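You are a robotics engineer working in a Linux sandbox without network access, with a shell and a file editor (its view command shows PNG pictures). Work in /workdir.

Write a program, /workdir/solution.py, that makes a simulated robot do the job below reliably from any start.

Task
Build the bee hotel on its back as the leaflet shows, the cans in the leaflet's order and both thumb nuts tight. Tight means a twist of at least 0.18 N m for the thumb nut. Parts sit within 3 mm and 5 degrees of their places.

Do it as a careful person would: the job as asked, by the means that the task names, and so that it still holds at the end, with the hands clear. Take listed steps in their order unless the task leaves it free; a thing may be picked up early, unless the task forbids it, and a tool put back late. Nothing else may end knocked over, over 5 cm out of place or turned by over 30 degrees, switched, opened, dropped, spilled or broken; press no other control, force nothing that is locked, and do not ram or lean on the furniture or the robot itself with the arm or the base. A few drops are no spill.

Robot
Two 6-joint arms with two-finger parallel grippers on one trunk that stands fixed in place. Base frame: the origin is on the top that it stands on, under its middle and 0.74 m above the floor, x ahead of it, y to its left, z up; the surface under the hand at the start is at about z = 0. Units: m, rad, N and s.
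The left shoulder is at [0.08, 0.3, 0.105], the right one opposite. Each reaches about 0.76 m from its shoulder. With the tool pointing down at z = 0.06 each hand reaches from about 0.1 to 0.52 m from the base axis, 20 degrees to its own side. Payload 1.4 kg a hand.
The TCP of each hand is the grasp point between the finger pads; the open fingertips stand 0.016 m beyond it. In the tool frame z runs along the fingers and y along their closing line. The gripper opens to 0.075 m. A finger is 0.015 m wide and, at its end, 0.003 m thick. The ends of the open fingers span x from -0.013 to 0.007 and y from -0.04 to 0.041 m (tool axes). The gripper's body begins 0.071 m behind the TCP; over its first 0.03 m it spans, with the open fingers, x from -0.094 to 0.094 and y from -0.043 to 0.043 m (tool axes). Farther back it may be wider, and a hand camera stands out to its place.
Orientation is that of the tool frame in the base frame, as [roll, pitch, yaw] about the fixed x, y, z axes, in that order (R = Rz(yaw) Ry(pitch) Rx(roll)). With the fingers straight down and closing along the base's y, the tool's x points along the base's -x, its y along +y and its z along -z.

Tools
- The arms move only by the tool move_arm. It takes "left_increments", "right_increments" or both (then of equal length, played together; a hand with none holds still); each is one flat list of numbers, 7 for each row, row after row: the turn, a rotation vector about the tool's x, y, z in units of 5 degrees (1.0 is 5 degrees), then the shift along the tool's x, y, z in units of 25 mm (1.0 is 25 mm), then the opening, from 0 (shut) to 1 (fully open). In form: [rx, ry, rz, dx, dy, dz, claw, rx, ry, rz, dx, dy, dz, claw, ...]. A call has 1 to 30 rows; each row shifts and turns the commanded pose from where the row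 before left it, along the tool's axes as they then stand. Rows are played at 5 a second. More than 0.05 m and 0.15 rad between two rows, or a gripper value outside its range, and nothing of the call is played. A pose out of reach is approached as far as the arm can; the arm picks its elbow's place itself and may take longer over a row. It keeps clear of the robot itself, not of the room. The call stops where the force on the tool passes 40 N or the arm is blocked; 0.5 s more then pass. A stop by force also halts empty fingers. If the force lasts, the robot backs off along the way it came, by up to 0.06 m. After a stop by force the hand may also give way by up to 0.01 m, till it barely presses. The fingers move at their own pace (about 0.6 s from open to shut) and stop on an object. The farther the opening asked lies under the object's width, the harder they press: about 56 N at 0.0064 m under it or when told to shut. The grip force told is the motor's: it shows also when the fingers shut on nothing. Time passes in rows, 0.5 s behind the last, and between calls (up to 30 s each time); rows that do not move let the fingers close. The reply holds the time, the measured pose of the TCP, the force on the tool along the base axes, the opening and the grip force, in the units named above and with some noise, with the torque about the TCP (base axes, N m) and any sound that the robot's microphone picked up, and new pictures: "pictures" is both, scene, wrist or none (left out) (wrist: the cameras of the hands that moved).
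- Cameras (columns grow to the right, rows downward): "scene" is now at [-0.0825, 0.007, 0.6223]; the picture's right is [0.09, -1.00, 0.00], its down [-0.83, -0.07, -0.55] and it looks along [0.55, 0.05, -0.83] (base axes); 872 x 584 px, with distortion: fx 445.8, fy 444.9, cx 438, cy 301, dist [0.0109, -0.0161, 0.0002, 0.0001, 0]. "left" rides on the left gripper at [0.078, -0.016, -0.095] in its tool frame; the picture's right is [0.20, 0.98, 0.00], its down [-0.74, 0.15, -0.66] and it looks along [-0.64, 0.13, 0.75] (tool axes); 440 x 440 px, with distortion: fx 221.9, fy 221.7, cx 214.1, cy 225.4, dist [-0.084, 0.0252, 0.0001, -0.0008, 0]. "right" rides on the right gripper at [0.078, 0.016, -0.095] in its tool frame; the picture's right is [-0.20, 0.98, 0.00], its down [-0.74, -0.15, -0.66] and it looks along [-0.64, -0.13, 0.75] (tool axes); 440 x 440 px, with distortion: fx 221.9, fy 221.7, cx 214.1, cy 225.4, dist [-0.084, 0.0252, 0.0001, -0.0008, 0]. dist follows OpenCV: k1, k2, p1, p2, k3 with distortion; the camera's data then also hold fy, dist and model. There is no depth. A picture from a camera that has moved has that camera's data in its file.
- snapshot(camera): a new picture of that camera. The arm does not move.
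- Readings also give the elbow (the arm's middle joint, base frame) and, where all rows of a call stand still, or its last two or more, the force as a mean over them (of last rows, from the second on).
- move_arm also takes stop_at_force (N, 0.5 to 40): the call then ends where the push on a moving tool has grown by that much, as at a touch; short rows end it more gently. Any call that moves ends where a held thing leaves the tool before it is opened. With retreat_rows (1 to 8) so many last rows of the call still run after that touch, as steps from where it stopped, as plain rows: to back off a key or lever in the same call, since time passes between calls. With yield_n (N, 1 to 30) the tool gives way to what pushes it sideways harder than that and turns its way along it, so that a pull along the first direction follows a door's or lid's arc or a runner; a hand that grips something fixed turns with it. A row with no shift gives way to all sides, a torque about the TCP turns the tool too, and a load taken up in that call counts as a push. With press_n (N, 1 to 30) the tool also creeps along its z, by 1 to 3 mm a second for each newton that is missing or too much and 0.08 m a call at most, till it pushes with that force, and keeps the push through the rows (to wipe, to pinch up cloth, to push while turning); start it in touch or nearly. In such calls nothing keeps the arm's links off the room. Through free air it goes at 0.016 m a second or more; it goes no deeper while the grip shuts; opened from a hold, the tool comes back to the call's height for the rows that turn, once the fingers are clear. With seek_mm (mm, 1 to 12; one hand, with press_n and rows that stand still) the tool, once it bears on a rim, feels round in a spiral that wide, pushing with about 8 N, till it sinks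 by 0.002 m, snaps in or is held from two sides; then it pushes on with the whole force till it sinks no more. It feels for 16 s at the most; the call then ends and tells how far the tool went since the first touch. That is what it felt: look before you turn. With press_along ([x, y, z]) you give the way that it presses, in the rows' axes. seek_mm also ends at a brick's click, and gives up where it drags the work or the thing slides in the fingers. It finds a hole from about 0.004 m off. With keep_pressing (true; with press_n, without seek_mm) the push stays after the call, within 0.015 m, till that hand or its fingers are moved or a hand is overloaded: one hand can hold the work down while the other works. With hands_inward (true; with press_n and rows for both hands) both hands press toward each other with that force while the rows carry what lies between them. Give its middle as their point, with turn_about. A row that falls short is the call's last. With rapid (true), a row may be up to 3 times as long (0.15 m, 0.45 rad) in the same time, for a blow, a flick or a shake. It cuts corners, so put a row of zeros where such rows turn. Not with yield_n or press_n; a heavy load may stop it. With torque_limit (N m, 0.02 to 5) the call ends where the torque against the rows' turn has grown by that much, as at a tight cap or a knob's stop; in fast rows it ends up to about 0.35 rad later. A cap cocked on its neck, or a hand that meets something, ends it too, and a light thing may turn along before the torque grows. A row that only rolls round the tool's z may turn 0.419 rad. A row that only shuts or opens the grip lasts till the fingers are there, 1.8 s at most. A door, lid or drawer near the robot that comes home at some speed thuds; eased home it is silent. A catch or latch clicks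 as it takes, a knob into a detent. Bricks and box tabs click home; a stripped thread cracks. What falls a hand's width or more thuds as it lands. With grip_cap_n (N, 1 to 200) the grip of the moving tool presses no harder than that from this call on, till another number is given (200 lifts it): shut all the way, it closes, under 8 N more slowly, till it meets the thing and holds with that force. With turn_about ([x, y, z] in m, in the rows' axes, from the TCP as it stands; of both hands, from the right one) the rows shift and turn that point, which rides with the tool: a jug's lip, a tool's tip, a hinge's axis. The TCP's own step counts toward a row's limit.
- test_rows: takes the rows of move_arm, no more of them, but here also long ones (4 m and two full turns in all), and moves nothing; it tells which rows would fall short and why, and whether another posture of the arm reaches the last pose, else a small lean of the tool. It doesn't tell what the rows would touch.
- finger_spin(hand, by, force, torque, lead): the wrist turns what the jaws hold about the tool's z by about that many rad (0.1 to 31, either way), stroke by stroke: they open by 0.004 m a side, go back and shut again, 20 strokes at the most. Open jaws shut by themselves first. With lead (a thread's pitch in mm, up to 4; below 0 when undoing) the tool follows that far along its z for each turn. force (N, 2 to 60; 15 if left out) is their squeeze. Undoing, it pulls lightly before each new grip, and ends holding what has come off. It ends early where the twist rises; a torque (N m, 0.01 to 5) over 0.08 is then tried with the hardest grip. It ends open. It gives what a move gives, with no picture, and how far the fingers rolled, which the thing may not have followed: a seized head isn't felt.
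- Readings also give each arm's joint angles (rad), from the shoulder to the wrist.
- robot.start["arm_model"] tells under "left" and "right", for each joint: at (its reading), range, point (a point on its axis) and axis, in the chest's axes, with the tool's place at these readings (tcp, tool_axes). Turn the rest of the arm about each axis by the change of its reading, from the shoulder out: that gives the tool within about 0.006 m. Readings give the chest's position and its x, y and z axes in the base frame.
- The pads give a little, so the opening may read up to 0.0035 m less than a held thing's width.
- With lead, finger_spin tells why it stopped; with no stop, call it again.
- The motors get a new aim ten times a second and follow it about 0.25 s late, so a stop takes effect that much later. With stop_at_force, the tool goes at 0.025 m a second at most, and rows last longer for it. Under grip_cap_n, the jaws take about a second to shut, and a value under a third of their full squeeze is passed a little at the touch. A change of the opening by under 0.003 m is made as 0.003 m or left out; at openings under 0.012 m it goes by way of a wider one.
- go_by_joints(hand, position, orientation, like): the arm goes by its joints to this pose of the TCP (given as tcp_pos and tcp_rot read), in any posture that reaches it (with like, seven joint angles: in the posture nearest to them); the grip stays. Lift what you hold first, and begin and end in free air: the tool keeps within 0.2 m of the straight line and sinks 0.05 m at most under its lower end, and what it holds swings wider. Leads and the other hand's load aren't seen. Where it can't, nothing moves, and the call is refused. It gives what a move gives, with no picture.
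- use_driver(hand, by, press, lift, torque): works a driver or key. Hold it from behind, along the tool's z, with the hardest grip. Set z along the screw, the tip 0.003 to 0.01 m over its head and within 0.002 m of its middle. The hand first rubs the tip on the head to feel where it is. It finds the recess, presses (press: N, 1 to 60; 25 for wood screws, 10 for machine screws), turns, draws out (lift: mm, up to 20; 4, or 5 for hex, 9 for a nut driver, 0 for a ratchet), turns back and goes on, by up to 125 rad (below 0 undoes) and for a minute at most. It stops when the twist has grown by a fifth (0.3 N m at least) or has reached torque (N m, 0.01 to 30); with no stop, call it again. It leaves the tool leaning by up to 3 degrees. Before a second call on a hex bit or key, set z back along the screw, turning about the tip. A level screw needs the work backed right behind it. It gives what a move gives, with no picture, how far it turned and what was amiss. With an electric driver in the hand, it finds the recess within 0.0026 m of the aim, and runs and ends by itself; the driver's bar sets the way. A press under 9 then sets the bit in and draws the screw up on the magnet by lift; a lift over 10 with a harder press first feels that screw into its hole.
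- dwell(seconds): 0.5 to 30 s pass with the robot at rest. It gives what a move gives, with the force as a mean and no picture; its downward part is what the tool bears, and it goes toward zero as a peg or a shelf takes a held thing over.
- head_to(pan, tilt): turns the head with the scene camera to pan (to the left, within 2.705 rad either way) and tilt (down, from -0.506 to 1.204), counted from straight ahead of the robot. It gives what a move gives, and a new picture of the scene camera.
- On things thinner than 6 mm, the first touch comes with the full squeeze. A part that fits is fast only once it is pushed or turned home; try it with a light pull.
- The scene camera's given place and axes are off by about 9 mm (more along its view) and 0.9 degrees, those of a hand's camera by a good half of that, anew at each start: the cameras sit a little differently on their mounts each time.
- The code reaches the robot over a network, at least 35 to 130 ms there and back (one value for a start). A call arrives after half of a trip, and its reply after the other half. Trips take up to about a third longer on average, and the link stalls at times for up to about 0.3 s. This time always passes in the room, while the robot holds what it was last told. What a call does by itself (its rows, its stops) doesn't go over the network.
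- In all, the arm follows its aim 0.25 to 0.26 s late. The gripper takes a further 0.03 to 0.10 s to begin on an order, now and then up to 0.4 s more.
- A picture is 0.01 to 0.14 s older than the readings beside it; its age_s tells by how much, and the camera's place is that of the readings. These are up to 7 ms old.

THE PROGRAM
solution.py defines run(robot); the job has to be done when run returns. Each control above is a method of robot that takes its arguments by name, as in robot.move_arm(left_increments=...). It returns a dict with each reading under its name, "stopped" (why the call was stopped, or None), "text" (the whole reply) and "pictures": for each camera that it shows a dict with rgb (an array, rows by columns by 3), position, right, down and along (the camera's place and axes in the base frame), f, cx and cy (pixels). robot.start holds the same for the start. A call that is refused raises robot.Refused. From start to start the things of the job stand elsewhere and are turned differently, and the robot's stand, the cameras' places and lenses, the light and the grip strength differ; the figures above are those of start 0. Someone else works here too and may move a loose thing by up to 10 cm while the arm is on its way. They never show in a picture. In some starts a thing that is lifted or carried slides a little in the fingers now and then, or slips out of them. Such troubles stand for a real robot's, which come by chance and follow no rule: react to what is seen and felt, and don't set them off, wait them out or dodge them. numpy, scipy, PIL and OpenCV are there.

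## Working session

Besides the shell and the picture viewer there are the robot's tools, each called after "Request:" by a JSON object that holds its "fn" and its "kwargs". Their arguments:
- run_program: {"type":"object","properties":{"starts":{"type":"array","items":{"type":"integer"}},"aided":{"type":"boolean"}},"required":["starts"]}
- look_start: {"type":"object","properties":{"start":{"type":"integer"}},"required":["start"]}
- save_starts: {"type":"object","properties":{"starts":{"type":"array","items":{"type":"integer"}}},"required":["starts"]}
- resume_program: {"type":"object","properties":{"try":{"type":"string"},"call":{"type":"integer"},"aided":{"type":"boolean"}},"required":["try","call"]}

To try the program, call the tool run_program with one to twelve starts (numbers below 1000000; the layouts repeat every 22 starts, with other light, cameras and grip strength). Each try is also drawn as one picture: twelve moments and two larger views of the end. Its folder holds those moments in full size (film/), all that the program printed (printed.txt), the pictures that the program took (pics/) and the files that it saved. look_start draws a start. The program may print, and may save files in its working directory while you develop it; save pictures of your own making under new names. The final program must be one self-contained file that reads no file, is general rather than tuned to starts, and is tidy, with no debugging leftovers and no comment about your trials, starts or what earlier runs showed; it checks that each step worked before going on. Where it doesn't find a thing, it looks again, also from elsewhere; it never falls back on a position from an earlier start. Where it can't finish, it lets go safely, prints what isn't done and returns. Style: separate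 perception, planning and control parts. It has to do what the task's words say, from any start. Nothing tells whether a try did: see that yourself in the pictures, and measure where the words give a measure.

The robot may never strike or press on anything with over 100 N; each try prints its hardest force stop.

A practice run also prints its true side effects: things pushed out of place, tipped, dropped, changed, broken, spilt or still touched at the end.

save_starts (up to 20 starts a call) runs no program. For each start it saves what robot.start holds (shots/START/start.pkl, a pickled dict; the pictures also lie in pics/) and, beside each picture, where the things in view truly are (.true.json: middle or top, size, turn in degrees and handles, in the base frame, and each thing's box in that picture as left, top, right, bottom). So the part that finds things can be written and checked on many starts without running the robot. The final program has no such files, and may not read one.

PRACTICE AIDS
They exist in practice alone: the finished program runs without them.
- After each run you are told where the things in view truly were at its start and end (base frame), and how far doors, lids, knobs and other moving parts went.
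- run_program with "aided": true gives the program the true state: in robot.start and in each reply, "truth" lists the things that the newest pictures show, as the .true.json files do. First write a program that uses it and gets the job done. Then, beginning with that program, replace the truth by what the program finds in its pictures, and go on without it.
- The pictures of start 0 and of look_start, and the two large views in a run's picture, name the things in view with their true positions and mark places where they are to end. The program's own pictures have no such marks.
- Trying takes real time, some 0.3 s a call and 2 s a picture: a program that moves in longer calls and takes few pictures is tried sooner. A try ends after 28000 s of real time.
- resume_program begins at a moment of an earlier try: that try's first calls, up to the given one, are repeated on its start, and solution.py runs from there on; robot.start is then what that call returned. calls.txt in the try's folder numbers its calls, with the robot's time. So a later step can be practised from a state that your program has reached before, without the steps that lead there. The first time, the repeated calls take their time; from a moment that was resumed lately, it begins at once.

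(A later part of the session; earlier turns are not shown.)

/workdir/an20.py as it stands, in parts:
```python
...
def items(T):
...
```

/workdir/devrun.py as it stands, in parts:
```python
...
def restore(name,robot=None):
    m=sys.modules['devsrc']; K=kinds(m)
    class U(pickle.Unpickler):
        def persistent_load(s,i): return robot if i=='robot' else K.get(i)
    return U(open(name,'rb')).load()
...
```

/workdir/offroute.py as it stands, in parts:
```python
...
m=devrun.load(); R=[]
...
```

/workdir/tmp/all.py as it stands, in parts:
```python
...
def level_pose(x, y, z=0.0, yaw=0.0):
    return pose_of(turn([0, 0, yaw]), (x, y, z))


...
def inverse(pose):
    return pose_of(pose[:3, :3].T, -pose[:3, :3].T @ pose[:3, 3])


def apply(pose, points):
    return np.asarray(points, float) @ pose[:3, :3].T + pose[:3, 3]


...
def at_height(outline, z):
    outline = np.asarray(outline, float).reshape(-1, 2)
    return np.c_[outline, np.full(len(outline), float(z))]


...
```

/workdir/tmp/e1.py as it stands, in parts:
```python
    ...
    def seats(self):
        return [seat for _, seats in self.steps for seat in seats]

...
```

Request:
{"fn": "run_program", "kwargs": {"starts": [16,21,12,4,8,11,17,33]}}

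```text
start 16: the program ran to its end; ended at 1493 s after 1139 calls; force stops 0; side effects: none; picture: runs/034_start16/film.png
truly, at the start (base frame, m): bee hotel frame middle [0.375, 0.16, 0.039], turned -90.0 degrees; divider board middle [0.442, 0.43, 0.031], turned -88.0 degrees; divider board middle [0.494, 0.432, 0.031], turned -88.0 degrees; cane block middle [0.312, 0.351, 0.031], turned -26.0 degrees; bamboo cane middle [0.304, 0.018, 0.042], turned -99.0 degrees; bamboo cane middle [0.346, 0.011, 0.042], turned -99.0 degrees; bamboo cane middle [0.297, -0.026, 0.042], turned -99.0 degrees; bamboo cane middle [0.339, -0.032, 0.042], turned -99.0 degrees; bamboo cane middle [0.291, -0.069, 0.042], turned -99.0 degrees; bamboo cane middle [0.332, -0.076, 0.042], turned -99.0 degrees; bamboo cane middle [0.284, -0.112, 0.042], turned -99.0 degrees; bamboo cane middle [0.325, -0.119, 0.042], turned -99.0 degrees; nesting can middle [0.159, 0.212, 0.036], turned 86.0 degrees; nesting can middle [0.211, 0.529, 0.036], turned 147.0 degrees; drilled log middle [0.137, 0.116, 0.027], turned 178.0 degrees; drilled cork middle [0.275, -0.27, 0.023], turned 174.0 degrees
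truly, at the end (base frame, m): bee hotel frame middle [0.375, 0.161, 0.039], turned -90.0 degrees; divider board middle [0.386, 0.161, 0.033], turned -90.0 degrees; divider board middle [0.321, 0.16, 0.033], turned -90.0 degrees; cane block middle [0.353, 0.161, 0.041], turned -90.0 degrees; bamboo cane middle [0.366, 0.224, 0.068], turned -59.0 degrees; bamboo cane middle [0.34, 0.224, 0.068], turned -74.0 degrees; bamboo cane middle [0.339, 0.181, 0.068], turned -59.0 degrees; bamboo cane middle [0.366, 0.182, 0.068], turned -59.0 degrees; bamboo cane middle [0.366, 0.141, 0.068], turned -75.0 degrees; bamboo cane middle [0.367, 0.099, 0.068], turned -44.0 degrees; bamboo cane middle [0.34, 0.099, 0.068], turned -45.0 degrees; bamboo cane middle [0.339, 0.14, 0.068], turned -75.0 degrees; nesting can middle [0.29, 0.214, 0.046], turned -19.0 degrees; nesting can middle [0.29, 0.16, 0.046], turned 139.0 degrees; nesting can middle [0.29, 0.107, 0.046], turned -93.0 degrees; drilled log middle [0.421, 0.161, 0.053], turned -138.0 degrees
Trying again: the thumb nut has slipped out.
The bee hotel is built, and both thumb nuts are tight.
calls 1139 clock 1493.1 real 1675 cpu 88

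start 21: the program ran to its end; ended at 1289 s after 941 calls; force stops 0; side effects: none; picture: runs/034_start21/film.png
truly, at the start (base frame, m): bee hotel frame middle [0.378, -0.104, 0.039], turned -95.0 degrees; divider board middle [0.442, 0.124, 0.031], turned -90.0 degrees; divider board middle [0.494, 0.124, 0.031], turned -90.0 degrees; cane block middle [0.353, 0.139, 0.031], turned -97.0 degrees; bamboo cane middle [0.286, -0.326, 0.042], turned -78.0 degrees; bamboo cane middle [0.327, -0.317, 0.042], turned -78.0 degrees; bamboo cane middle [0.295, -0.369, 0.042], turned -78.0 degrees; bamboo cane middle [0.337, -0.36, 0.042], turned -78.0 degrees; bamboo cane middle [0.305, -0.412, 0.042], turned -78.0 degrees; bamboo cane middle [0.346, -0.403, 0.042], turned -78.0 degrees; bamboo cane middle [0.314, -0.455, 0.042], turned -78.0 degrees; bamboo cane middle [0.355, -0.446, 0.042], turned -78.0 degrees; nesting can middle [0.202, 0.1, 0.036], turned -164.0 degrees; nesting can middle [0.264, 0.259, 0.036], turned -7.0 degrees; nesting can middle [0.453, 0.332, 0.036], turned -65.0 degrees; drilled log middle [0.138, -0.476, 0.027], turned -133.0 degrees
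truly, at the end (base frame, m): bee hotel frame middle [0.378, -0.105, 0.039], turned -95.0 degrees; divider board middle [0.324, -0.099, 0.033], turned -95.0 degrees; cane block middle [0.357, -0.103, 0.041], turned -95.0 degrees; bamboo cane middle [0.368, -0.125, 0.068], turned -51.0 degrees; bamboo cane middle [0.375, -0.042, 0.068], turned -35.0 degrees; bamboo cane middle [0.372, -0.084, 0.068], turned -20.0 degrees; bamboo cane middle [0.365, -0.167, 0.068], turned -34.0 degrees; bamboo cane middle [0.341, -0.123, 0.068], turned -35.0 degrees; bamboo cane middle [0.349, -0.039, 0.068], turned -35.0 degrees; bamboo cane middle [0.346, -0.081, 0.068], turned -20.0 degrees; bamboo cane middle [0.338, -0.165, 0.068], turned -50.0 degrees; nesting can middle [0.298, -0.042, 0.046], turned 176.0 degrees; nesting can middle [0.292, -0.095, 0.046], turned -72.0 degrees; nesting can middle [0.287, -0.152, 0.046], turned -116.0 degrees; drilled log middle [0.424, -0.109, 0.053], turned -116.0 degrees; drilled cork middle [0.418, -0.054, 0.049], turned 63.0 degrees
Trying again: the log has slipped out.
Trying again: a thumb nut is not to be found.
Trying again: no hand can bring the thumb nut to its place.
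Trying again: no hand can bring the thumb nut to its place.
Trying again: no hand can bring the thumb nut to its place.
Trying again: no hand can bring the thumb nut to its place.
Trying again: no hand can bring the thumb nut to its place.
Trying again: no hand can bring the thumb nut to its place.
Trying again: no hand can bring the thumb nut to its place.
Trying again: no hand can bring the thumb nut to its place.
Trying again: no hand can bring the thumb nut to its place.
Trying again: no hand can bring the thumb nut to its place.
Trying again: no hand can bring the thumb nut to its place.
Stopping: the work does not get on.
Not done: 1 x thumb nut to place, 2 x thumb nut to tighten.
calls 941 clock 1289.1 real 1231 cpu 181

start 12: the program ran to its end; ended at 820 s after 667 calls; force stops 0; side effects: none; picture: runs/034_start12/film.png
truly, at the start (base frame, m): bee hotel frame middle [0.349, 0.09, 0.039], turned -90.0 degrees; divider board middle [0.423, 0.355, 0.031], turned -95.0 degrees; divider board middle [0.474, 0.35, 0.031], turned -95.0 degrees; cane block middle [0.335, 0.336, 0.031], turned -84.0 degrees; bamboo cane middle [0.258, -0.059, 0.042], turned -87.0 degrees; bamboo cane middle [0.3, -0.057, 0.042], turned -87.0 degrees; bamboo cane middle [0.261, -0.103, 0.042], turned -87.0 degrees; bamboo cane middle [0.303, -0.101, 0.042], turned -87.0 degrees; bamboo cane middle [0.263, -0.147, 0.042], turned -87.0 degrees; bamboo cane middle [0.305, -0.145, 0.042], turned -87.0 degrees; bamboo cane middle [0.265, -0.191, 0.042], turned -87.0 degrees; bamboo cane middle [0.307, -0.189, 0.042], turned -87.0 degrees; nesting can middle [0.132, 0.046, 0.036], turned -75.0 degrees; nesting can middle [0.361, 0.482, 0.036], turned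 -21.0 degrees; nesting can middle [0.133, 0.203, 0.036], turned 13.0 degrees; drilled log middle [0.187, -0.14, 0.027], turned 22.0 degrees
truly, at the end (base frame, m): bee hotel frame middle [0.349, 0.089, 0.039], turned -90.0 degrees; divider board middle [0.36, 0.088, 0.033], turned 90.0 degrees; divider board middle [0.294, 0.089, 0.033], turned 91.0 degrees; cane block middle [0.326, 0.089, 0.041], turned -89.0 degrees; bamboo cane middle [0.339, 0.111, 0.068], turned -60.0 degrees; bamboo cane middle [0.339, 0.069, 0.068], turned -60.0 degrees; bamboo cane middle [0.311, 0.111, 0.068], turned -59.0 degrees; bamboo cane middle [0.311, 0.153, 0.068], turned -59.0 degrees; bamboo cane middle [0.339, 0.153, 0.068], turned -44.0 degrees; bamboo cane middle [0.313, 0.025, 0.068], turned -90.0 degrees; bamboo cane middle [0.312, 0.068, 0.068], turned -46.0 degrees; bamboo cane middle [0.341, 0.026, 0.068], turned -59.0 degrees; nesting can middle [0.261, 0.146, 0.046], turned -152.0 degrees; nesting can middle [0.261, 0.09, 0.046], turned -141.0 degrees; nesting can middle [0.261, 0.034, 0.046], turned -92.0 degrees; drilled log middle [0.395, 0.089, 0.053], turned 112.0 degrees
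Trying again: the block has moved.
Trying again: the thumb nut has slipped out.
Trying again: no hand can bring the thumb nut on its side to its place.
Trying again: no hand can bring the thumb nut on its side to its place.
Trying again: no hand can bring the thumb nut on its side to its place.
Trying again: no hand can bring the thumb nut on its side to its place.
Trying again: no hand can bring the thumb nut on its side to its place.
Trying again: no hand can bring the thumb nut on its side to its place.
Trying again: no hand can bring the thumb nut on its side to its place.
Trying again: no hand can bring the thumb nut on its side to its place.
Trying again: no hand can bring the thumb nut on its side to its place.
Trying again: no hand can bring the thumb nut on its side to its place.
Trying again: no hand can bring the thumb nut on its side to its place.
Stopping: the work does not get on.
Not done: 1 x thumb nut to place, 2 x thumb nut to tighten.
calls 667 clock 773.7 real 831 cpu 100

start 4: the program ran to its end; ended at 1835 s after 1318 calls; force stops 0; side effects: none; picture: runs/034_start4/film.png
truly, at the start (base frame, m): bee hotel frame middle [0.382, 0.124, 0.039], turned -89.0 degrees; divider board middle [0.425, 0.386, 0.031], turned -90.0 degrees; divider board middle [0.477, 0.386, 0.031], turned -90.0 degrees; cane block middle [0.351, 0.374, 0.031], turned -86.0 degrees; bamboo cane middle [0.322, -0.041, 0.042], turned -102.0 degrees; bamboo cane middle [0.363, -0.049, 0.042], turned -102.0 degrees; bamboo cane middle [0.313, -0.084, 0.042], turned -102.0 degrees; bamboo cane middle [0.354, -0.092, 0.042], turned -102.0 degrees; bamboo cane middle [0.304, -0.127, 0.042], turned -102.0 degrees; bamboo cane middle [0.345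, -0.136, 0.042], turned -102.0 degrees; bamboo cane middle [0.295, -0.17, 0.042], turned -102.0 degrees; bamboo cane middle [0.336, -0.179, 0.042], turned -102.0 degrees; nesting can middle [0.111, 0.145, 0.036], turned -134.0 degrees; nesting can middle [0.185, 0.242, 0.036], turned -129.0 degrees; drilled log middle [0.281, -0.36, 0.027], turned 10.0 degrees; drilled cork middle [0.116, -0.173, 0.023], turned 106.0 degrees
truly, at the end (base frame, m): bee hotel frame middle [0.381, 0.125, 0.039], turned -89.0 degrees; divider board middle [0.327, 0.124, 0.033], turned -89.0 degrees; divider board middle [0.393, 0.125, 0.033], turned 91.0 degrees; cane block middle [0.359, 0.125, 0.041], turned -89.0 degrees; bamboo cane middle [0.372, 0.146, 0.068], turned -74.0 degrees; bamboo cane middle [0.344, 0.187, 0.068], turned -74.0 degrees; bamboo cane middle [0.372, 0.187, 0.068], turned -59.0 degrees; bamboo cane middle [0.346, 0.104, 0.068], turned -44.0 degrees; bamboo cane middle [0.373, 0.104, 0.068], turned -74.0 degrees; bamboo cane middle [0.345, 0.146, 0.068], turned -74.0 degrees; bamboo cane middle [0.375, 0.062, 0.068], turned -89.0 degrees; bamboo cane middle [0.346, 0.061, 0.068], turned -74.0 degrees; nesting can middle [0.294, 0.179, 0.046], turned 152.0 degrees; nesting can middle [0.295, 0.123, 0.046], turned 173.0 degrees; nesting can middle [0.296, 0.067, 0.046], turned 70.0 degrees; drilled log middle [0.427, 0.126, 0.053], turned -112.0 degrees
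Trying again: the stand has moved.
Trying again: the block has slipped out.
Trying again: the log has slipped out.
Trying again: the fingers do not get down beside the thumb nut.
Trying again: the left hand was stopped: stopped in row 17 (left hand): the held thing left the tool; the commanded pose is now the measured one.
The bee hotel is built, and both thumb nuts are tight.
calls 1318 clock 1835.1 real 2000 cpu 146

start 8: the program ran to its end; ended at 1316 s after 1054 calls; force stops 0; side effects: none; picture: runs/034_start8/film.png
truly, at the start (base frame, m): bee hotel frame middle [0.357, 0.326, 0.039], turned 86.0 degrees; divider board middle [0.425, 0.588, 0.031], turned -92.0 degrees; divider board middle [0.477, 0.586, 0.031], turned -92.0 degrees; cane block middle [0.331, 0.542, 0.031], turned 111.0 degrees; bamboo cane middle [0.255, 0.146, 0.042], turned -90.0 degrees; bamboo cane middle [0.297, 0.146, 0.042], turned -90.0 degrees; bamboo cane middle [0.255, 0.102, 0.042], turned -90.0 degrees; bamboo cane middle [0.297, 0.102, 0.042], turned -90.0 degrees; bamboo cane middle [0.255, 0.058, 0.042], turned -90.0 degrees; bamboo cane middle [0.297, 0.058, 0.042], turned -90.0 degrees; bamboo cane middle [0.255, 0.014, 0.042], turned -90.0 degrees; bamboo cane middle [0.297, 0.014, 0.042], turned -90.0 degrees; nesting can middle [0.336, 0.728, 0.036], turned 27.0 degrees; nesting can middle [0.124, 0.702, 0.036], turned -18.0 degrees; nesting can middle [0.078, 0.49, 0.036], turned 113.0 degrees; drilled log middle [0.371, 0.106, 0.027], turned -106.0 degrees
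truly, at the end (base frame, m): bee hotel frame middle [0.355, 0.326, 0.039], turned 88.0 degrees; divider board middle [0.343, 0.326, 0.033], turned -92.0 degrees; cane block middle [0.375, 0.324, 0.041], turned 88.0 degrees; bamboo cane middle [0.362, 0.346, 0.068], turned -46.0 degrees; bamboo cane middle [0.364, 0.388, 0.068], turned -58.0 degrees; bamboo cane middle [0.391, 0.387, 0.068], turned -40.0 degrees; bamboo cane middle [0.386, 0.261, 0.068], turned -47.0 degrees; bamboo cane middle [0.36, 0.262, 0.068], turned -45.0 degrees; bamboo cane middle [0.389, 0.344, 0.068], turned -31.0 degrees; bamboo cane middle [0.387, 0.303, 0.068], turned -15.0 degrees; bamboo cane middle [0.36, 0.304, 0.068], turned -46.0 degrees; nesting can middle [0.438, 0.268, 0.046], turned 72.0 degrees; nesting can middle [0.44, 0.324, 0.046], turned 103.0 degrees; nesting can middle [0.443, 0.378, 0.046], turned 67.0 degrees; drilled log middle [0.308, 0.328, 0.053], turned -72.0 degrees; drilled cork middle [0.319, 0.273, 0.049], turned -26.0 degrees
Trying again: the thumb nut does not go in.
Trying again: the thumb nut does not go in.
The bee hotel is built, and both thumb nuts are tight.
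calls 1054 clock 1315.5 real 1686 cpu 98

start 11: the program ran to its end; ended at 1348 s after 1019 calls; force stops 0; side effects: none; picture: runs/034_start11/film.png
truly, at the start (base frame, m): bee hotel frame middle [0.316, 0.143, 0.039], turned -93.0 degrees; divider board middle [0.427, 0.415, 0.031], turned -99.0 degrees; divider board middle [0.478, 0.407, 0.031], turned -99.0 degrees; cane block middle [0.309, 0.437, 0.031], turned 99.0 degrees; bamboo cane middle [0.203, -0.019, 0.042], turned -116.0 degrees; bamboo cane middle [0.241, -0.037, 0.042], turned -116.0 degrees; bamboo cane middle [0.184, -0.059, 0.042], turned -116.0 degrees; bamboo cane middle [0.221, -0.077, 0.042], turned -116.0 degrees; bamboo cane middle [0.164, -0.098, 0.042], turned -116.0 degrees; bamboo cane middle [0.202, -0.116, 0.042], turned -116.0 degrees; bamboo cane middle [0.145, -0.138, 0.042], turned -116.0 degrees; bamboo cane middle [0.183, -0.156, 0.042], turned -116.0 degrees; nesting can middle [0.237, 0.297, 0.036], turned 14.0 degrees; nesting can middle [0.151, 0.388, 0.036], turned 110.0 degrees; nesting can middle [0.059, 0.442, 0.036], turned 5.0 degrees; drilled log middle [0.313, -0.011, 0.027], turned 170.0 degrees
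truly, at the end (base frame, m): bee hotel frame middle [0.316, 0.146, 0.039], turned -93.0 degrees; divider board middle [0.261, 0.15, 0.033], turned 87.0 degrees; divider board middle [0.326, 0.144, 0.033], turned -93.0 degrees; cane block middle [0.294, 0.147, 0.041], turned -93.0 degrees; bamboo cane middle [0.278, 0.127, 0.068], turned -63.0 degrees; bamboo cane middle [0.305, 0.125, 0.068], turned -93.0 degrees; bamboo cane middle [0.308, 0.166, 0.068], turned -78.0 degrees; bamboo cane middle [0.303, 0.083, 0.068], turned -78.0 degrees; bamboo cane middle [0.283, 0.21, 0.068], turned -63.0 degrees; bamboo cane middle [0.277, 0.085, 0.068], turned -93.0 degrees; bamboo cane middle [0.311, 0.209, 0.068], turned -50.0 degrees; bamboo cane middle [0.282, 0.169, 0.068], turned -78.0 degrees; nesting can middle [0.234, 0.206, 0.046], turned 99.0 degrees; nesting can middle [0.23, 0.151, 0.046], turned -88.0 degrees; nesting can middle [0.227, 0.094, 0.046], turned 153.0 degrees; drilled log middle [0.362, 0.143, 0.053], turned -176.0 degrees
The bee hotel is built, and both thumb nuts are tight.
calls 1019 clock 1347.9 real 1600 cpu 78

start 17: the program ran to its end; ended at 1434 s after 1132 calls; force stops 0; side effects: none; picture: runs/034_start17/film.png
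truly, at the start (base frame, m): bee hotel frame middle [0.386, 0.108, 0.039], turned -89.0 degrees; divider board middle [0.446, 0.361, 0.031], turned -91.0 degrees; divider board middle [0.498, 0.36, 0.031], turned -91.0 degrees; cane block middle [0.369, 0.327, 0.031], turned -98.0 degrees; bamboo cane middle [0.259, -0.059, 0.042], turned -90.0 degrees; bamboo cane middle [0.301, -0.059, 0.042], turned -90.0 degrees; bamboo cane middle [0.259, -0.103, 0.042], turned -90.0 degrees; bamboo cane middle [0.301, -0.103, 0.042], turned -90.0 degrees; bamboo cane middle [0.259, -0.147, 0.042], turned -90.0 degrees; bamboo cane middle [0.301, -0.147, 0.042], turned -90.0 degrees; bamboo cane middle [0.259, -0.191, 0.042], turned -90.0 degrees; bamboo cane middle [0.301, -0.191, 0.042], turned -90.0 degrees; nesting can middle [0.163, 0.172, 0.036], turned -144.0 degrees; nesting can middle [0.192, 0.299, 0.036], turned -15.0 degrees; nesting can middle [0.375, 0.497, 0.036], turned -129.0 degrees; drilled log middle [0.372, -0.093, 0.027], turned -96.0 degrees
truly, at the end (base frame, m): bee hotel frame middle [0.386, 0.109, 0.039], turned -89.0 degrees; divider board middle [0.331, 0.108, 0.033], turned 91.0 degrees; divider board middle [0.397, 0.108, 0.033], turned -89.0 degrees; cane block middle [0.363, 0.109, 0.041], turned 91.0 degrees; bamboo cane middle [0.348, 0.172, 0.068], turned -44.0 degrees; bamboo cane middle [0.375, 0.172, 0.068], turned -59.0 degrees; bamboo cane middle [0.376, 0.088, 0.068], turned -59.0 degrees; bamboo cane middle [0.349, 0.131, 0.068], turned -59.0 degrees; bamboo cane middle [0.377, 0.13, 0.068], turned -60.0 degrees; bamboo cane middle [0.351, 0.047, 0.068], turned -74.0 degrees; bamboo cane middle [0.349, 0.087, 0.068], turned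 -74.0 degrees; bamboo cane middle [0.377, 0.046, 0.068], turned -74.0 degrees; nesting can middle [0.3, 0.163, 0.046], turned 112.0 degrees; nesting can middle [0.3, 0.107, 0.046], turned -58.0 degrees; nesting can middle [0.301, 0.052, 0.046], turned 67.0 degrees; drilled log middle [0.433, 0.109, 0.053], turned -65.0 degrees
Trying again: the divider does not go in.
Trying again: the yellow can has slipped out.
Trying again: the yellow can on its side has slipped out.
The bee hotel is built, and both thumb nuts are tight.
calls 1132 clock 1434.0 real 1669 cpu 109

start 33: the program ran to its end; ended at 1190 s after 904 calls; force stops 0; side effects: none; picture: runs/034_start33/film.png
truly, at the start (base frame, m): bee hotel frame middle [0.316, 0.143, 0.039], turned -93.0 degrees; divider board middle [0.427, 0.415, 0.031], turned -99.0 degrees; divider board middle [0.478, 0.407, 0.031], turned -99.0 degrees; cane block middle [0.309, 0.437, 0.031], turned 99.0 degrees; bamboo cane middle [0.203, -0.019, 0.042], turned -116.0 degrees; bamboo cane middle [0.241, -0.037, 0.042], turned -116.0 degrees; bamboo cane middle [0.184, -0.059, 0.042], turned -116.0 degrees; bamboo cane middle [0.221, -0.077, 0.042], turned -116.0 degrees; bamboo cane middle [0.164, -0.098, 0.042], turned -116.0 degrees; bamboo cane middle [0.202, -0.116, 0.042], turned -116.0 degrees; bamboo cane middle [0.145, -0.138, 0.042], turned -116.0 degrees; bamboo cane middle [0.183, -0.156, 0.042], turned -116.0 degrees; nesting can middle [0.237, 0.297, 0.036], turned 14.0 degrees; nesting can middle [0.151, 0.388, 0.036], turned 110.0 degrees; nesting can middle [0.059, 0.442, 0.036], turned 5.0 degrees; drilled log middle [0.313, -0.011, 0.027], turned 170.0 degrees
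truly, at the end (base frame, m): bee hotel frame middle [0.315, 0.145, 0.039], turned -93.0 degrees; divider board middle [0.261, 0.148, 0.033], turned 87.0 degrees; divider board middle [0.326, 0.144, 0.033], turned 87.0 degrees; cane block middle [0.293, 0.146, 0.041], turned -93.0 degrees; bamboo cane middle [0.305, 0.124, 0.068], turned -48.0 degrees; bamboo cane middle [0.278, 0.127, 0.068], turned -78.0 degrees; bamboo cane middle [0.307, 0.167, 0.068], turned -78.0 degrees; bamboo cane middle [0.302, 0.083, 0.068], turned -79.0 degrees; bamboo cane middle [0.309, 0.208, 0.068], turned -63.0 degrees; bamboo cane middle [0.282, 0.21, 0.068], turned -63.0 degrees; bamboo cane middle [0.275, 0.084, 0.068], turned -78.0 degrees; bamboo cane middle [0.28, 0.169, 0.068], turned -78.0 degrees; nesting can middle [0.234, 0.205, 0.046], turned -125.0 degrees; nesting can middle [0.229, 0.149, 0.046], turned -89.0 degrees; nesting can middle [0.226, 0.094, 0.046], turned 122.0 degrees; drilled log middle [0.361, 0.142, 0.053], turned -179.0 degrees
The bee hotel is built, and both thumb nuts are tight.
calls 904 clock 1189.9 real 1457 cpu 62
```

```bash
cd /workdir; for s in 21 12 16; do echo "== $s"; python3 lg.py 034_start$s 0 2000 -s -q | sed -e 's/\(SETBACK no hand[^S]*\)\1*/\1/' | cut -c1-700; done
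```

```text
== 21
survey ['blue', 'yellow', 'red'] ['thumb nut'] 
472 red can left 7.85 relay D-0.4 T 
493 red can right 4.83 D0.5 TT cans 1.05 1.72 0.73 
582 log right 2.10 STOP('stopped in row 6 (right hand): the held thing left the tool; the comm) SETBACK the log has slipped out adopt log on its side (224.0 -509.2 0.0 y-24.8 l0.0) merit 0.35 trace 3 side 0.75/0.83 (223.4 -507.7 0.7 y-28.0 l0.4) side 0.48/0.48 (218.9 -491.7 16.7 y-61.0 l38.3) side 0.71/0.42 (215.0 -488.0 19.3 y-57.6 l36.7) 
755 thumb nut right 1.96 on 2.34 0.76 pull 1.35 0.04 TTT SETBACK a thumb nut is not to be found adopt thumb nut (112.4 -359.2 0.0 y-0.0 l0.0) merit 0.08 SETBACK no hand can bring the thumb nut to its place SETBACK no hand can bring the thumb nut to its place
== 12
survey ['blue', 'yellow', 'red'] [] 
82 block left 0.88 adopt block (236.3 314.7 0.0 y6.5 l0.0) merit 0.27 SETBACK the block has moved 
408 red can left 4.98 D-0.2 TT cans 0.72 1.03 0.59 
480 cork right 3.01 relay D0.6 T 
589 thumb nut right 1.96 on 1.97 0.97 pull 1.04 1.23 TTT 
621 thumb nut left 0.99 STOP('stopped in row 7 (left hand): the held thing left the tool; the comma) SETBACK the thumb nut has slipped out trace 5 side 0.65/0.69 (369.3 -23.1 2.8 y-84.0 l30.1) nut 0.61/0.50 (372.8 -22.5 4.1 y115.4 l41.7) nut 0.50/0.57 (367.9 -11.7 10.0 y170.4 l10.8) SETBACK no hand can bring the thumb nut on its side to its place SETBACK no hand can bring the thumb nut on its side to its place
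== 16
survey ['blue', 'yellow', 'red'] [] 
24 divider left 2.33 B-1.6/-0.8 D0.2 TT 
398 red can left 4.54 D0.3 TT[-0.3 0.2 -0.1 -2.9 0.1 -0.8] cans 1.92 1.52 3.72 
436 red can right 7.48 D0.2 TT[0.0 -0.1 0.1 1.9 -4.0 -0.0] cans 1.45 1.72 3.04 
475 red can left 9.04 D0.6 TT cans 2.01 2.14 2.78 
548 red can right 5.59 D-0.4 TT[0.0 -0.1 0.0 1.8 -3.4 -0.2] cans 1.69 1.73 3.69 
709 thumb nut left 2.76 on 0.53 0.76 pull 1.35 0.28 TTT 
740 thumb nut left 0.38 STOP('stopped in row 4 (left hand): the held thing left the tool; the comma) SETBACK the thumb nut has slipped out adopt thumb nut (201.5 -83.9 0.0 y0.0 l0.0) merit 0.41 trace 5 nut 0.86/0.80 (200.7 -83.4 -0.1 y0.3 l6.7) nut 0.86/0.80 (200.7 -83.4 -0.1 y141.2 l6.7) nut 0.86/0.70 (200.6 -85.3 0.2 y-129.3 l8.3) 
777 thumb nut left 1.33 on 1.20 0.88 pull 1.04 0.19 TTT 
808 sweep left 12.00 120.00 6.0/01 5.9/06 5.6/10 5.4/01 5.1/05 4.9/03 4.6/08 4.3/05 4.0/02 3.6/04 3.3/03 3.0/05 2.6/07 2.3/05 1.9/03 1.6/02 1.3/06 0.9/10 0.7/13 28 43 40 46 done True 1.08 
959 sweep left 18.00 105.00 5.9/05 5.9/02 5.7/02 5.5/02 5.2/04 4.9/02 4.7/05 4.3/05 4.0/09 3.7/-0 3.4/05 3.1/01 2.9/07 2.6/02 2.3/10 2.0/04 1.7/03 1.4/10 1.1/04 0.8/08 0.5/10 0.3/06 22 13 36 42 35 40 45 done True 0.81
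```

```bash
cd /workdir; python3 lg.py 034_start16 556 585 -v | grep -E "see.* (red can|frame)|enter|settle|down|mv|placed|cans|call|place |held" | cut -c1-150 | sed 's/ bias \[[^]]*\]//' | head -90; grep -h " cans " runs/034_*/log.txt | cut -c12-
```

```text
556 mv r d [ 0.13 0.69 4.61 -5.17 0.2 -0.05] err [ 0.04 -0.16 0.03 -0.01 0.08 -0.02] F [0.3, 0.2, 0.6] 
557 mv r d [ 0.06 0.01 0.74 -0.87 0.08 -0.01] err [-0.04 0.16 -0.42 0.35 -0.03 -0.06] F [0.9, 2.0, 0.5] 
557 settle 0.78 -1.66 
558 call move_arm {'right_increments': 2, 'grip_cap_n': 200} {} [0.0, -0.3, 0.8] [-0.06, 0.01, -0.05] 0.0514 
559 mv r d [ -0.31 -1.27 -11.67 12.96 -0.17 -0.17] err [ 0.01 0.21 -0.19 0.46 0.02 0.02] F [-1.1, -1.0, -1.3] 
560 see right frame 0.65 s4 n223 [-0.20 -0.01 -0.10 | 0.7 -1.3 -1.2] 
560 see right red can 0.71 s2 n72 [-0.50 0.05 -0.09 | -0.5 -0.9 0.6] 
560 held [True, True] (-1.1 5.6 67.9 y104.9 l145.4) 
560 place red can (288.0 97.7 9.2 y-0.8 l0.1) clear 70.00 
561 mv r d [ 0.16 1.73 -8.6 8.09 -0.29 0.37] err [-0.14 0.3 -1.17 0.53 -0.28 -0.11] F [0.0, -0.9, -0.6] 
562 see right frame 0.67 s9 n230 [-0.02 -0.17 -0.13 | 1.9 -1.1 0.6] 
562 see right red can 0.69 s0 n72 [0.01 0.02 -0.01 | 0.0 -0.0 -0.0] 
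563 mv r d [ 0.09 0.02 0.57 -1. -0.16 -0.15] err [-0.03 -0.04 0.32 -0.19 -0.03 -0.07] F [0.2, 1.3, -0.2] 
563 settle 0.52 1.35 
564 see right frame 0.69 s3 n228 [0.03 0.02 0.14 | -0.8 0.4 0.2] 
564 see right red can 0.69 s0 n72 [0.02 -0.00 0.00 | -0.0 0.0 -0.0] 
565 mv r d [ 0.14 -0.58 6.35 -5.82 -0.09 -0.03] err [ 0.11 -0.21 0.1 -0.23 -0.08 -0.15] F [1.0, 1.6, 0.9] 
566 see right frame 0.67 s1 n225 [-0.07 0.04 0.00 | -0.1 -0.4 -0.5] 
566 see right red can 0.69 s0 n72 [-0.04 -0.01 0.00 | 0.0 -0.1 0.0] 
567 mv r d [ 0.09 -0.16 1.56 -1.63 -0.07 -0.06] err [ 0.05 -0.12 0.4 -0.57 -0.13 -0.02] F [0.8, 1.9, 0.4] 
567 settle 1.35 0.37 
568 mv r d [ 0.05 -0.13 0.39 -0.58 -0.14 -0.06] err [ 0.07 0.03 -0.49 0.45 -0.11 -0.04] F [0.9, 1.3, -0.2] 
568 settle 0.78 -2.06 
569 mv r d [ 0.09 0.18 1.27 -1.35 -0.1 -0.02] err [ 0.07 0.12 -0.13 0.31 -0.03 -0.01] F [0.1, 1.2, 0.8] 
569 enter 1.05 0.17 
570 mv r d [ 0.08 0.17 1.04 -0.92 -0.03 0.01] err [ 0.09 0.25 -0.39 0.27 0. -0.01] F [0.7, 1.6, 0.3] 
570 enter 1.08 -0.97 
571 mv r d [ 0.11 0.42 1.66 -1.95 0.04 0.07] err [ 0.04 0.13 -0.55 0.57 -0.08 -0.07] F [0.5, 0.8, 0.5] 
571 enter 0.31 -1.49 
572 mv r d [ 0.07 0.41 1.58 -1.84 0.06 -0.12] err [ 0.06 -0.06 -0.08 0.01 0.06 0.05] F [-0.5, 0.9, 0.0] 
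572 enter 0.87 -1.07 
573 mv r d [ 0.08 0.32 1.92 -2.38 0.09 0.15] err [ 0.05 0.01 -0.14 0.09 0.01 0.1 ] F [1.5, -0.1, 0.1] 
573 enter 0.68 -0.71 
574 see right frame 0.71 s1 n211 [0.04 0.06 -0.00 | -0.5 0.2 0.0] 
574 see right red can 0.71 s3 n38 [0.25 0.03 0.01 | -0.1 0.2 -0.3] 
575 mv r d [ 0.14 -0.18 0.6 -0.78 0.15 0.15] err [ 0.07 -0.15 0.42 -0.25 0.02 0.15] F [1.1, 2.1, -0.3] 
575 settle 0.97 1.44 
576 mv r d [ 0.06 -0.15 0.42 -0.25 0.03 0.14] err [ 0.05 -0.16 0.3 -0.37 -0.01 0.14] F [1.3, 2.2, 0.1] 
576 settle 0.50 0.73 
577 mv r d [ 0.05 0.1 0.91 -1.13 -0.01 0.15] err [0.09 0.14 0.06 0.79 0.13 0.13] F [0.8, 0.9, 3.4] 
578 mv r d [ 0.09 0.25 0.48 0.35 -0. 0.13] err [-0.04 0.14 0.6 0.17 -0.21 0.09] F [0.8, 1.0, 3.3] 
579 mv r d [-0.1 0.26 1.02 -0.46 -0.22 0.1 ] err [ 0.09 0.35 0.83 -0.21 -0.04 0.1 ] F [-0.8, 0.5, 6.8] 
579 down -0.41 -0.41 
580 mv r d [-0. -0.02 -0.11 0.19 -0.03 -0.01] err [ 0.01 0.08 -0.16 0.24 -0.14 0.1 ] F [-0.2, -1.2, -1.6] 
582 mv r d [-0.2 -1.12 -7.24 8.35 -0.15 -0.13] err [-0.04 0.2 -0.48 0.89 -0.02 0.01] F [-0.9, -0.5, -0.8] 
583 see right frame 0.65 s3 n231 [-0.01 0.00 0.17 | -0.9 0.6 0.0] 
583 see right red can 0.81 s2 n57 [0.94 0.31 0.00 | -0.3 0.7 -0.7] 
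583 placed [True, True] [ 0.02 -0.1 0.04 1.81 -3.42 -0.16] 
584 mv r d [ -2.68 7.68 -32.28 47.85 -11.51 -35.71] err [ 0.09 -0.29 0.19 0.31 0.07 0.11] F [-1.3, 0.3, 0.2] 
585 see right frame 0.69 s1 n288 [0.07 -0.13 0.00 | 0.9 0.4 0.8] 
585 see right red can 0.62 s0 n64 [0.03 0.01 0.00 | -0.0 -0.5 -0.0] 
 cans 2.39 1.21 3.49
 cans 1.87 1.74 2.51
 cans 1.02 1.53 2.67
 cans 1.02 0.96 2.69
 cans 0.72 1.03 0.59
 cans 1.92 1.52 3.72
 cans 1.45 1.72 3.04
 cans 2.01 2.14 2.78
 cans 1.69 1.73 3.69
 cans 1.14 1.70 1.93
 cans 1.05 1.72 0.73
 cans 1.79 2.07 1.49
 cans 0.49 2.10 1.45
 cans 2.34 1.47 1.76
 cans 2.17 0.48 1.41
 cans 2.65 0.65 1.95
 cans 1.21 0.45 2.79
 cans 1.20 0.52 1.53
 cans 3.86 0.84 1.82
 cans 1.09 3.35 1.52
 cans 1.46 1.50 1.34
```

```bash
cd /workdir; ls shots | head -30; ls shots/0 shots/0/pics 2>/dev/null| head; f=$(ls shots/*/pics/*scene*.true.json | head -1); head -c 900 $f; ls runs/034_start16 runs/034_start16/film; tail -5 runs/034_start16/calls.txt | cut -c1-200
```

```text
0
1
10
11
12
13
14
15
16
17
18
19
2
20
21
3
4
5
6
7
8
9
shots/0:
pics
start.pkl

shots/0/pics:
000_left.json
000_left.png
000_left.true.json
000_right.json
000_right.png
{"time_s": 0.0, "things": [{"name": "bee hotel frame", "centre": [0.332, 0.076, 0.039], "size": [0.194, 0.253, 0.077], "yaw": -87.0, "tilt": 0, "foot_top_z": [0.0, 0.077], "box": [341, 232, 477, 381]}, {"name": "divider board", "centre": [0.389, 0.34, 0.031], "size": [0.178, 0.008, 0.045], "yaw": -90.0, "tilt": 0, "foot_top_z": [0.008, 0.053], "box": [208, 248, 319, 275]}, {"name": "divider board", "centre": [0.441, 0.341, 0.031], "size": [0.178, 0.008, 0.045], "yaw": -90.0, "tilt": 0, "foot_top_z": [0.008, 0.053], "box": [220, 226, 325, 252]}, {"name": "cane block", "centre": [0.31, 0.295, 0.031], "size": [0.168, 0.056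, 0.062], "yaw": -90.0, "tilt": 0, "foot_top_z": [0.0, 0.062], "box": [213, 272, 337, 329]}, {"name": "bamboo cane", "centre": [0.191, -0.091, 0.042], "size": [0.016, 0.016, 0.072], "yaw": -89.0, "tilt": 0, "foot_top_z": [0.006, 0.078], "box": [513, 369, 531, 395]}, {"nameruns/034_start16:
all.py
calls.txt
cp
film
film.png
log.txt
ov
pics
printed.txt
record.pkl
solution.py
tr

runs/034_start16/film:
00_0s.png
01_74s.png
02_138s.png
03_282s.png
04_440s.png
05_572s.png
06_763s.png
07_868s.png
08_873s.png
09_1069s.png
10_1253s.png
11_1493s.png
1135 1484.2 s move_arm
1136 1485.6 s move_arm
1137 1485.7 s snapshot
1138 1487.2 s move_arm
1139 1493.1 s move_arm
```

```bash
cd /workdir; cat > tmp/o4.py <<'EOF'
exec(open('/workdir/offroute.py').read().split("for run in")[0])
from scipy.optimize import least_squares
T={16:((375,161,0),[(353,161),(421,161)],[(366,224),(340,224),(339,181),(366,182),(366,141),(367,99),(340,99),(339,140)],[(290,214),(290,160),(290,107)]),
21:((378,-105,-5),[(357,-103),(424,-109)],[(368,-125),(375,-42),(372,-84),(365,-167),(341,-123),(349,-39),(346,-81),(338,-165)],[(298,-42),(292,-95),(287,-152)]),
12:((349,89,0),[(326,89),(395,89)],[(339,111),(339,69),(311,111),(311,153),(339,153),(313,25),(312,68),(341,26)],[(261,146),(261,90),(261,34)]),
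4:((381,125,1),[(359,125),(427,126)],[(372,146),(344,187),(372,187),(346,104),(373,104),(345,146),(375,62),(346,61)],[(294,179),(295,123),(296,67)]),
8:((355,326,178),[(375,324),(308,328)],[(362,346),(364,388),(391,387),(386,261),(360,262),(389,344),(387,303),(360,304)],[(438,268),(440,324),(443,378)]),
11:((316,146,-3),[(294,147),(362,143)],[(278,127),(305,125),(308,166),(303,83),(283,210),(277,85),(311,209),(282,169)],[(234,206),(230,151),(227,94)]),
17:((386,109,1),[(363,109),(433,109)],[(348,172),(375,172),(376,88),(349,131),(377,130),(351,47),(349,87),(377,46)],[(300,163),(300,107),(301,52)]),
33:((315,145,-3),[(293,146),(361,142)],[(305,124),(278,127),(307,167),(302,83),(309,208),(282,210),(275,84),(280,169)],[(234,205),(229,149),(226,94)])}
for s,(f,bl,canes,cans) in T.items():
    run='034_start%d'%s; cps=sorted(glob.glob('/workdir/runs/%s/cp/*.pkl'%run),key=lambda f:int(os.path.basename(f)[:-4]))
    j=devrun.restore(cps[-1]); est=[(seats[0].part.local[:2,3]-seats[0].local[:2,3]) for k,seats in j.steps if k.roomy]
    P=m.inverse(m.level_pose(f[0],f[1],0,np.radians(f[2]))); loc=lambda p:m.apply(P,m.at_height(p,0))[:,:2]
    print(s,'truth',(loc(cans)-m.CAN_SPOTS).round(1).tolist(),'est',np.round(est,1).tolist(),'canes',(loc(canes).mean(0)-m.BLOCK_SPOT).round(1),'log',(loc(bl)[1]-m.LOG_HOLE).round(1))
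EOF
python3 tmp/o4.py
```

```text
16 truth [[1.8, -2.8], [1.8, -1.0], [1.8, 1.8]] est [[1.2, 1.2], [1.3, -1.1], [2.1, 3.1]] canes [-0.3  0.2] log [0.2 0. ]
21 truth [[1.6, -0.0], [0.3, 2.5], [0.2, 1.0]] est [[1.1, -0.0], [0.3, 1.7], [0.5, 0.6]] canes [ 0.5 -0.1] log [0.4 0. ]
12 truth [[-1.2, 1.2], [-1.2, 1.0], [-1.2, 0.8]] est [[0.3, 0.7], [0.6, 0.8], [0.1, 0.6]] canes [-1.6  0.5] log [0.2 0. ]
4 truth [[0.8, -0.3], [0.8, -0.5], [0.8, -0.7]] est [[1.2, 0.2], [0.5, 0.2], [1.1, -1.0]] canes [-0.1  0. ] log [0.2 0.2]
8 truth [[1.8, -0.7], [1.8, -1.0], [0.7, 0.8]] est [[-1.3, 0.5], [-1.1, -0.7], [-0.2, -1.2]] canes [1.9 0.9] log [ 1.2 -0.4]
11 truth [[1.8, -0.2], [0.7, 0.5], [0.6, -0.8]] est [[1.0, -0.2], [0.9, 0.4], [1.9, -1.9]] canes [-0.8 -0.4] log [ 0.3 -0.6]
17 truth [[1.8, -0.3], [0.8, -0.5], [0.8, 0.3]] est [[1.0, -0.5], [1.7, -0.5], [1.9, 0.2]] canes [-1.4  0.5] log [ 1.2 -0.8]
33 truth [[2.8, -0.1], [0.7, -0.5], [0.6, 0.2]] est [[1.7, -0.7], [1.7, -1.2], [1.5, -0.2]] canes [-1.   0.3] log [ 0.3 -0.6]
```

```bash
cd /workdir; python3 lg.py 034_start16 583 590 -v | grep -E "see|cans" | cut -c1-120; ls runs/034_start16/ov | awk -F_ '$1>=583 && $1<600' | tr '\n' ' '; cat mont.py | head -20
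```

```text
583 see right frame 0.65 s3 n231 [-0.01 0.00 0.17 | -0.9 0.6 0.0] 
583 see right rack 0.78 s1 n33 [-0.01 0.00 -0.00 | 0.0 -0.2 -0.0] 
583 see right leaflet 0.67 s1 n207 [0.04 0.27 0.05 | -0.3 -0.3 0.7] 
583 see right red can 0.81 s2 n57 [0.94 0.31 0.00 | -0.3 0.7 -0.7] 
585 see right frame 0.69 s1 n288 [0.07 -0.13 0.00 | 0.9 0.4 0.8] 
585 see right rack 0.67 s4 n61 [-0.04 -0.04 -0.05 | 0.6 -0.2 -0.1] 
585 see right roof 0.91 s0 n35 [0.00 0.01 -0.00 | -0.1 -0.0 -0.1] 
585 see right log 0.80 s0 n91 [-0.02 -0.01 -0.00 | -0.1 0.0 0.0] 
585 see right leaflet 0.65 s2 n127 [-0.37 0.75 0.08 | 0.0 0.0 0.0] 
585 see right blue can 0.67 s1 n54 [0.02 -0.06 -0.00 | -1.9 -1.2 -0.0] 
585 see right yellow can 0.53 s0 n53 [0.01 0.02 -0.00 | -0.2 1.1 -0.1] 
585 see right red can 0.62 s0 n64 [0.03 0.01 0.00 | -0.0 -0.5 -0.0] 
587 see right frame 0.71 s0 n221 [-0.05 0.07 0.01 | -0.2 -0.1 -0.6] 
587 see right rack 0.69 s0 n74 [-0.01 -0.00 0.00 | 0.1 -0.1 -0.1] 
587 see right log 0.73 s1 n90 [-0.00 0.00 0.01 | -0.3 -0.1 0.3] 
587 see right thumb nut 0.56 s1 n15 [-0.00 0.00 0.02 | 0.2 -0.1 0.0] 
587 see right blue can 0.69 s0 n24 [-0.00 -0.00 0.00 | 0.2 -0.0 -0.1] 
587 see right yellow can 0.54 s1 n48 [0.02 -0.01 0.01 | 0.4 -0.3 -0.2] 
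587 see right red can 0.60 s0 n59 [0.02 0.01 -0.00 | -0.1 0.0 -0.1] 
587 cans 1.69 1.73 3.69 
588 see scene frame 0.87 s1 n111 [0.01 0.00 0.03 | 0.1 -0.1 -0.0] 
588 see scene rack 0.74 s0 n34 [-0.00 0.00 -0.00 | 0.0 0.1 0.0] 
588 see scene roof 0.91 s0 n90 [0.00 -0.00 -0.00 | -0.0 0.0 -0.0] 
588 see scene stand 0.77 s0 n135 [-0.00 -0.02 0.01 | -0.1 0.0 -0.0] 
588 see scene log 0.76 s0 n91 [-0.00 0.00 -0.00 | -0.0 0.0 -0.0] 
588 see scene cork 0.63 s0 n64 [-0.00 0.00 -0.00 | -0.0 -0.0 -0.0] 
588 see scene cork 0.52 s0 n13 [0.00 0.00 -0.00 | -0.0 0.0 -0.0] 
588 see scene thumb nut 0.66 s0 n50 [0.00 0.00 -0.00 | -0.0 0.0 -0.0] 
588 see scene thumb nut 0.79 s0 n49 [0.00 0.00 0.00 | 0.0 -0.0 0.0] 
588 see scene leaflet 0.67 s1 n156 [0.56 -0.07 0.39 | -0.2 0.3 -0.5] 
583_right.jpg 585_right.jpg 587_right.jpg 588_scene.jpg 594_left.jpg 596_left.jpg import sys,cv2,numpy as np
def mont(ims,cols,out,scale=1,labels=None):
    r=[]
    for i,im in enumerate(ims):
        if isinstance(im,str):
            lab=im.split('/')[-1][:-4]; im=cv2.imread(im)
        else: lab=labels[i] if labels else str(i)
        if scale!=1: im=cv2.resize(im,None,fx=scale,fy=scale,interpolation=cv2.INTER_CUBIC if scale>1 else cv2.INTER_AREA)
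        im=im.copy(); cv2.putText(im,lab,(4,16),0,0.55,(255,0,255),1,cv2.LINE_AA); r.append(im)
    h=max(i.shape[0] for i in r);w=max(i.shape[1] for i in r)
    r=[cv2.copyMakeBorder(i,0,h-i.shape[0],0,w-i.shape[1],0) for i in r]
    while len(r)%cols: r.append(r[0]*0)
    cv2.imwrite(out,np.vstack([np.hstack(r[i:i+cols]) for i in range(0,len(r),cols)]))
if __name__=='__main__': mont(sys.argv[4:],int(sys.argv[2]),sys.argv[1],float(sys.argv[3]))
```

```bash
cd /workdir; python3 mont.py tmp/a.png 2 0.9 runs/034_start16/ov/585_right.jpg runs/034_start16/ov/587_right.jpg
```

```text
(no output)
```

View /workdir/tmp/a.png

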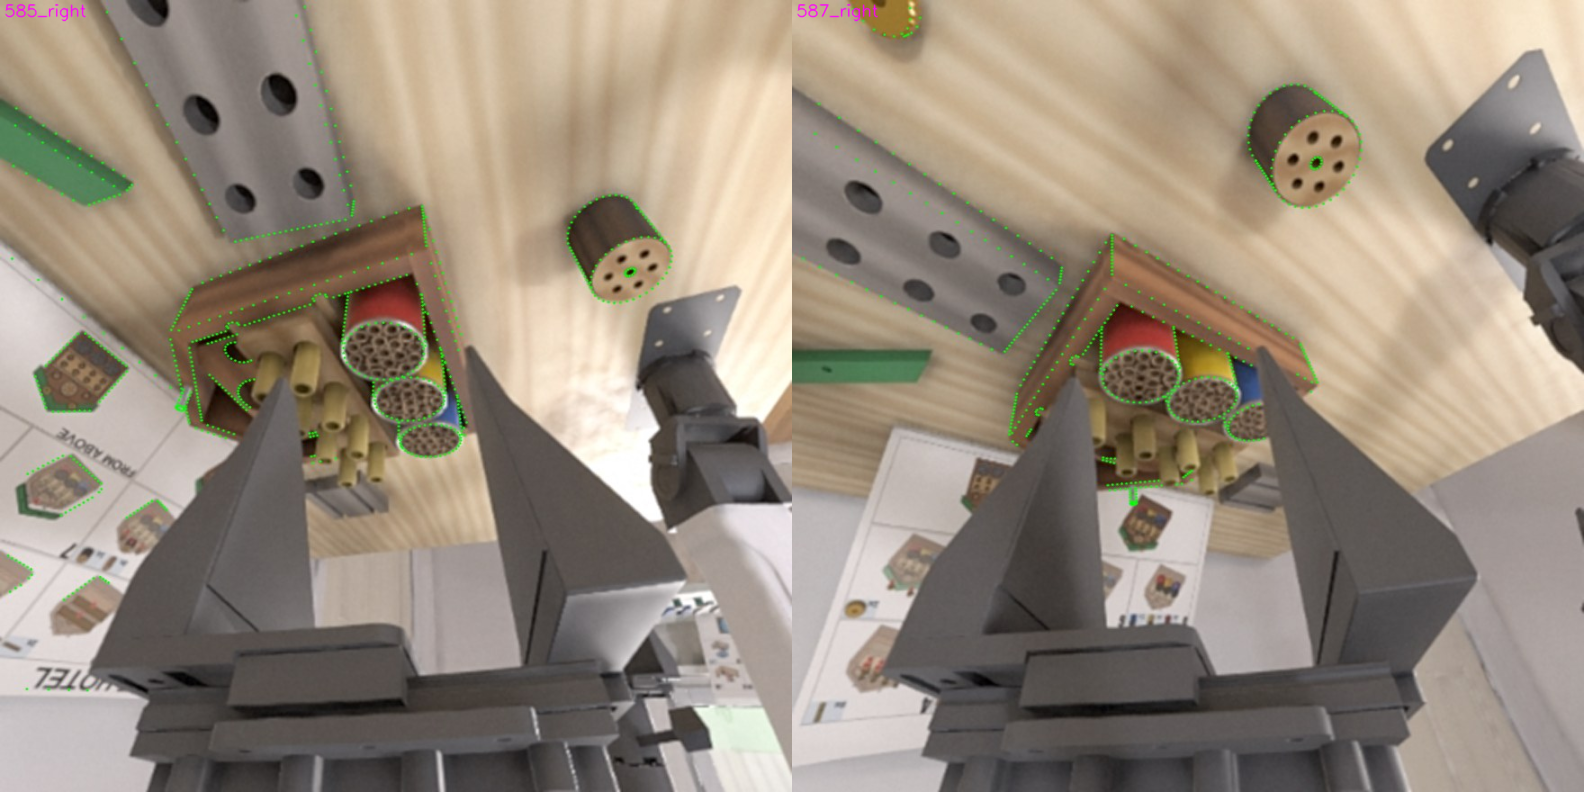

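```bash
cd /workdir; ls runs/034_start16/pics | grep scene | grep png | awk -F_ '{printf "%s ",$1}'; cat crop.py; cat replay.py | head -40
```

```text
000 004 005 006 007 008 009 030 053 071 105 136 166 194 225 253 280 308 336 362 394 430 470 510 550 585 626 655 684 712 748 779 793 796 797 798 799 800 801 816 "python3 crop.py cols x0 y0 x1 y1 scale files..."
import sys,cv2; from mont import mont
c,x0,y0,x1,y1=map(int,sys.argv[1:6]); fs=sys.argv[7:]
mont([cv2.imread(f)[y0:y1,x0:x1] for f in fs],c,'/workdir/tmp/a.png',float(sys.argv[6]),[f.split('/')[1][4:]+' '+f.split('/')[-1][:-4] for f in fs])
"event-level replay: the perception of a recorded run is redone offline with the present src"
import sys,glob,os,json,pickle; sys.path.insert(0,'/workdir')
import numpy as np, cv2, devrun
def picture(f):
    j=json.load(open(f[:-4]+'.json')); j['rgb']=np.ascontiguousarray(cv2.imread(f)[:,:,::-1]); return j
class End(BaseException): pass
class Fake:
    class Refused(Exception): pass
    def __init__(s,run,call,stop=1e9):
        s.rec=pickle.load(open(f'/workdir/runs/{run}/record.pkl','rb')); s.n=call; s.stop=stop
        fs=[f for f in sorted(glob.glob(f'/workdir/runs/{run}/pics/*.png'),key=lambda f:(int(os.path.basename(f).split('_')[0]),f)) if not os.path.basename(f).startswith('000')]
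        s.pics=dict(zip([i for i,r in enumerate(s.rec) if r[0] in('snapshot','head_to')],fs))
    def reply(s,i):
        name,args,r=s.rec[i]; r=dict(r)
        if i in s.pics: r['pictures']={args.get('camera','scene'):picture(s.pics[i])}
        return r
    def __getattr__(s,name):
        def f(**a):
            if s.n>=min(len(s.rec),s.stop) or s.rec[s.n][0]!=name: raise End((s.n,name))
            s.n+=1; return s.reply(s.n-1)
        return f
def zoom(m,view,items,centre,half=45,s=6):
    x0,y0=(np.array(centre)-half).astype(int); x0=int(np.clip(x0,0,view.size[0]-2*half)); y0=int(np.clip(y0,0,view.size[1]-2*half))
    im=cv2.resize((255*(view.rgb[y0:y0+2*half,x0:x0+2*half,::-1]/255.)**.7).astype(np.uint8),None,fx=s,fy=s,interpolation=cv2.INTER_CUBIC)
    for shape,pose,bl,col in items:
        o=m.Outline(view,shape,pose,bl)
        for p in view.project(m.apply(pose,o.points)): cv2.circle(im,tuple(np.round(((p-(x0,y0)+.5)*s-.5)*16).astype(int).tolist()),22,col,-1,cv2.LINE_AA,4)
    return im
def rerun(run,hook,first=0,stop=1e9,own=True):
    "replays a run from its last checkpoint before first, with its own code; hook(m,job,robot,what,*a) sees every note"
    os.chdir('/workdir/tmp'); open('log.txt','w').close(); m=devrun.load(f'/workdir/runs/{run}/all.py' if own else None)
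    cps=sorted(int(f[:-4]) for f in os.listdir(f'/workdir/runs/{run}/cp')); call=max([cps[0]]+[c for c in cps if c<=first])
    rb=Fake(run,call,stop); job=devrun.resume(rb,run,call); m.note=lambda *a: hook(m,job,rb,*a); m.print=lambda *a:None
    try: job.build()
    except (End,m.Stuck) as e: print(run,'ended',rb.n,e)
    return m,job
```

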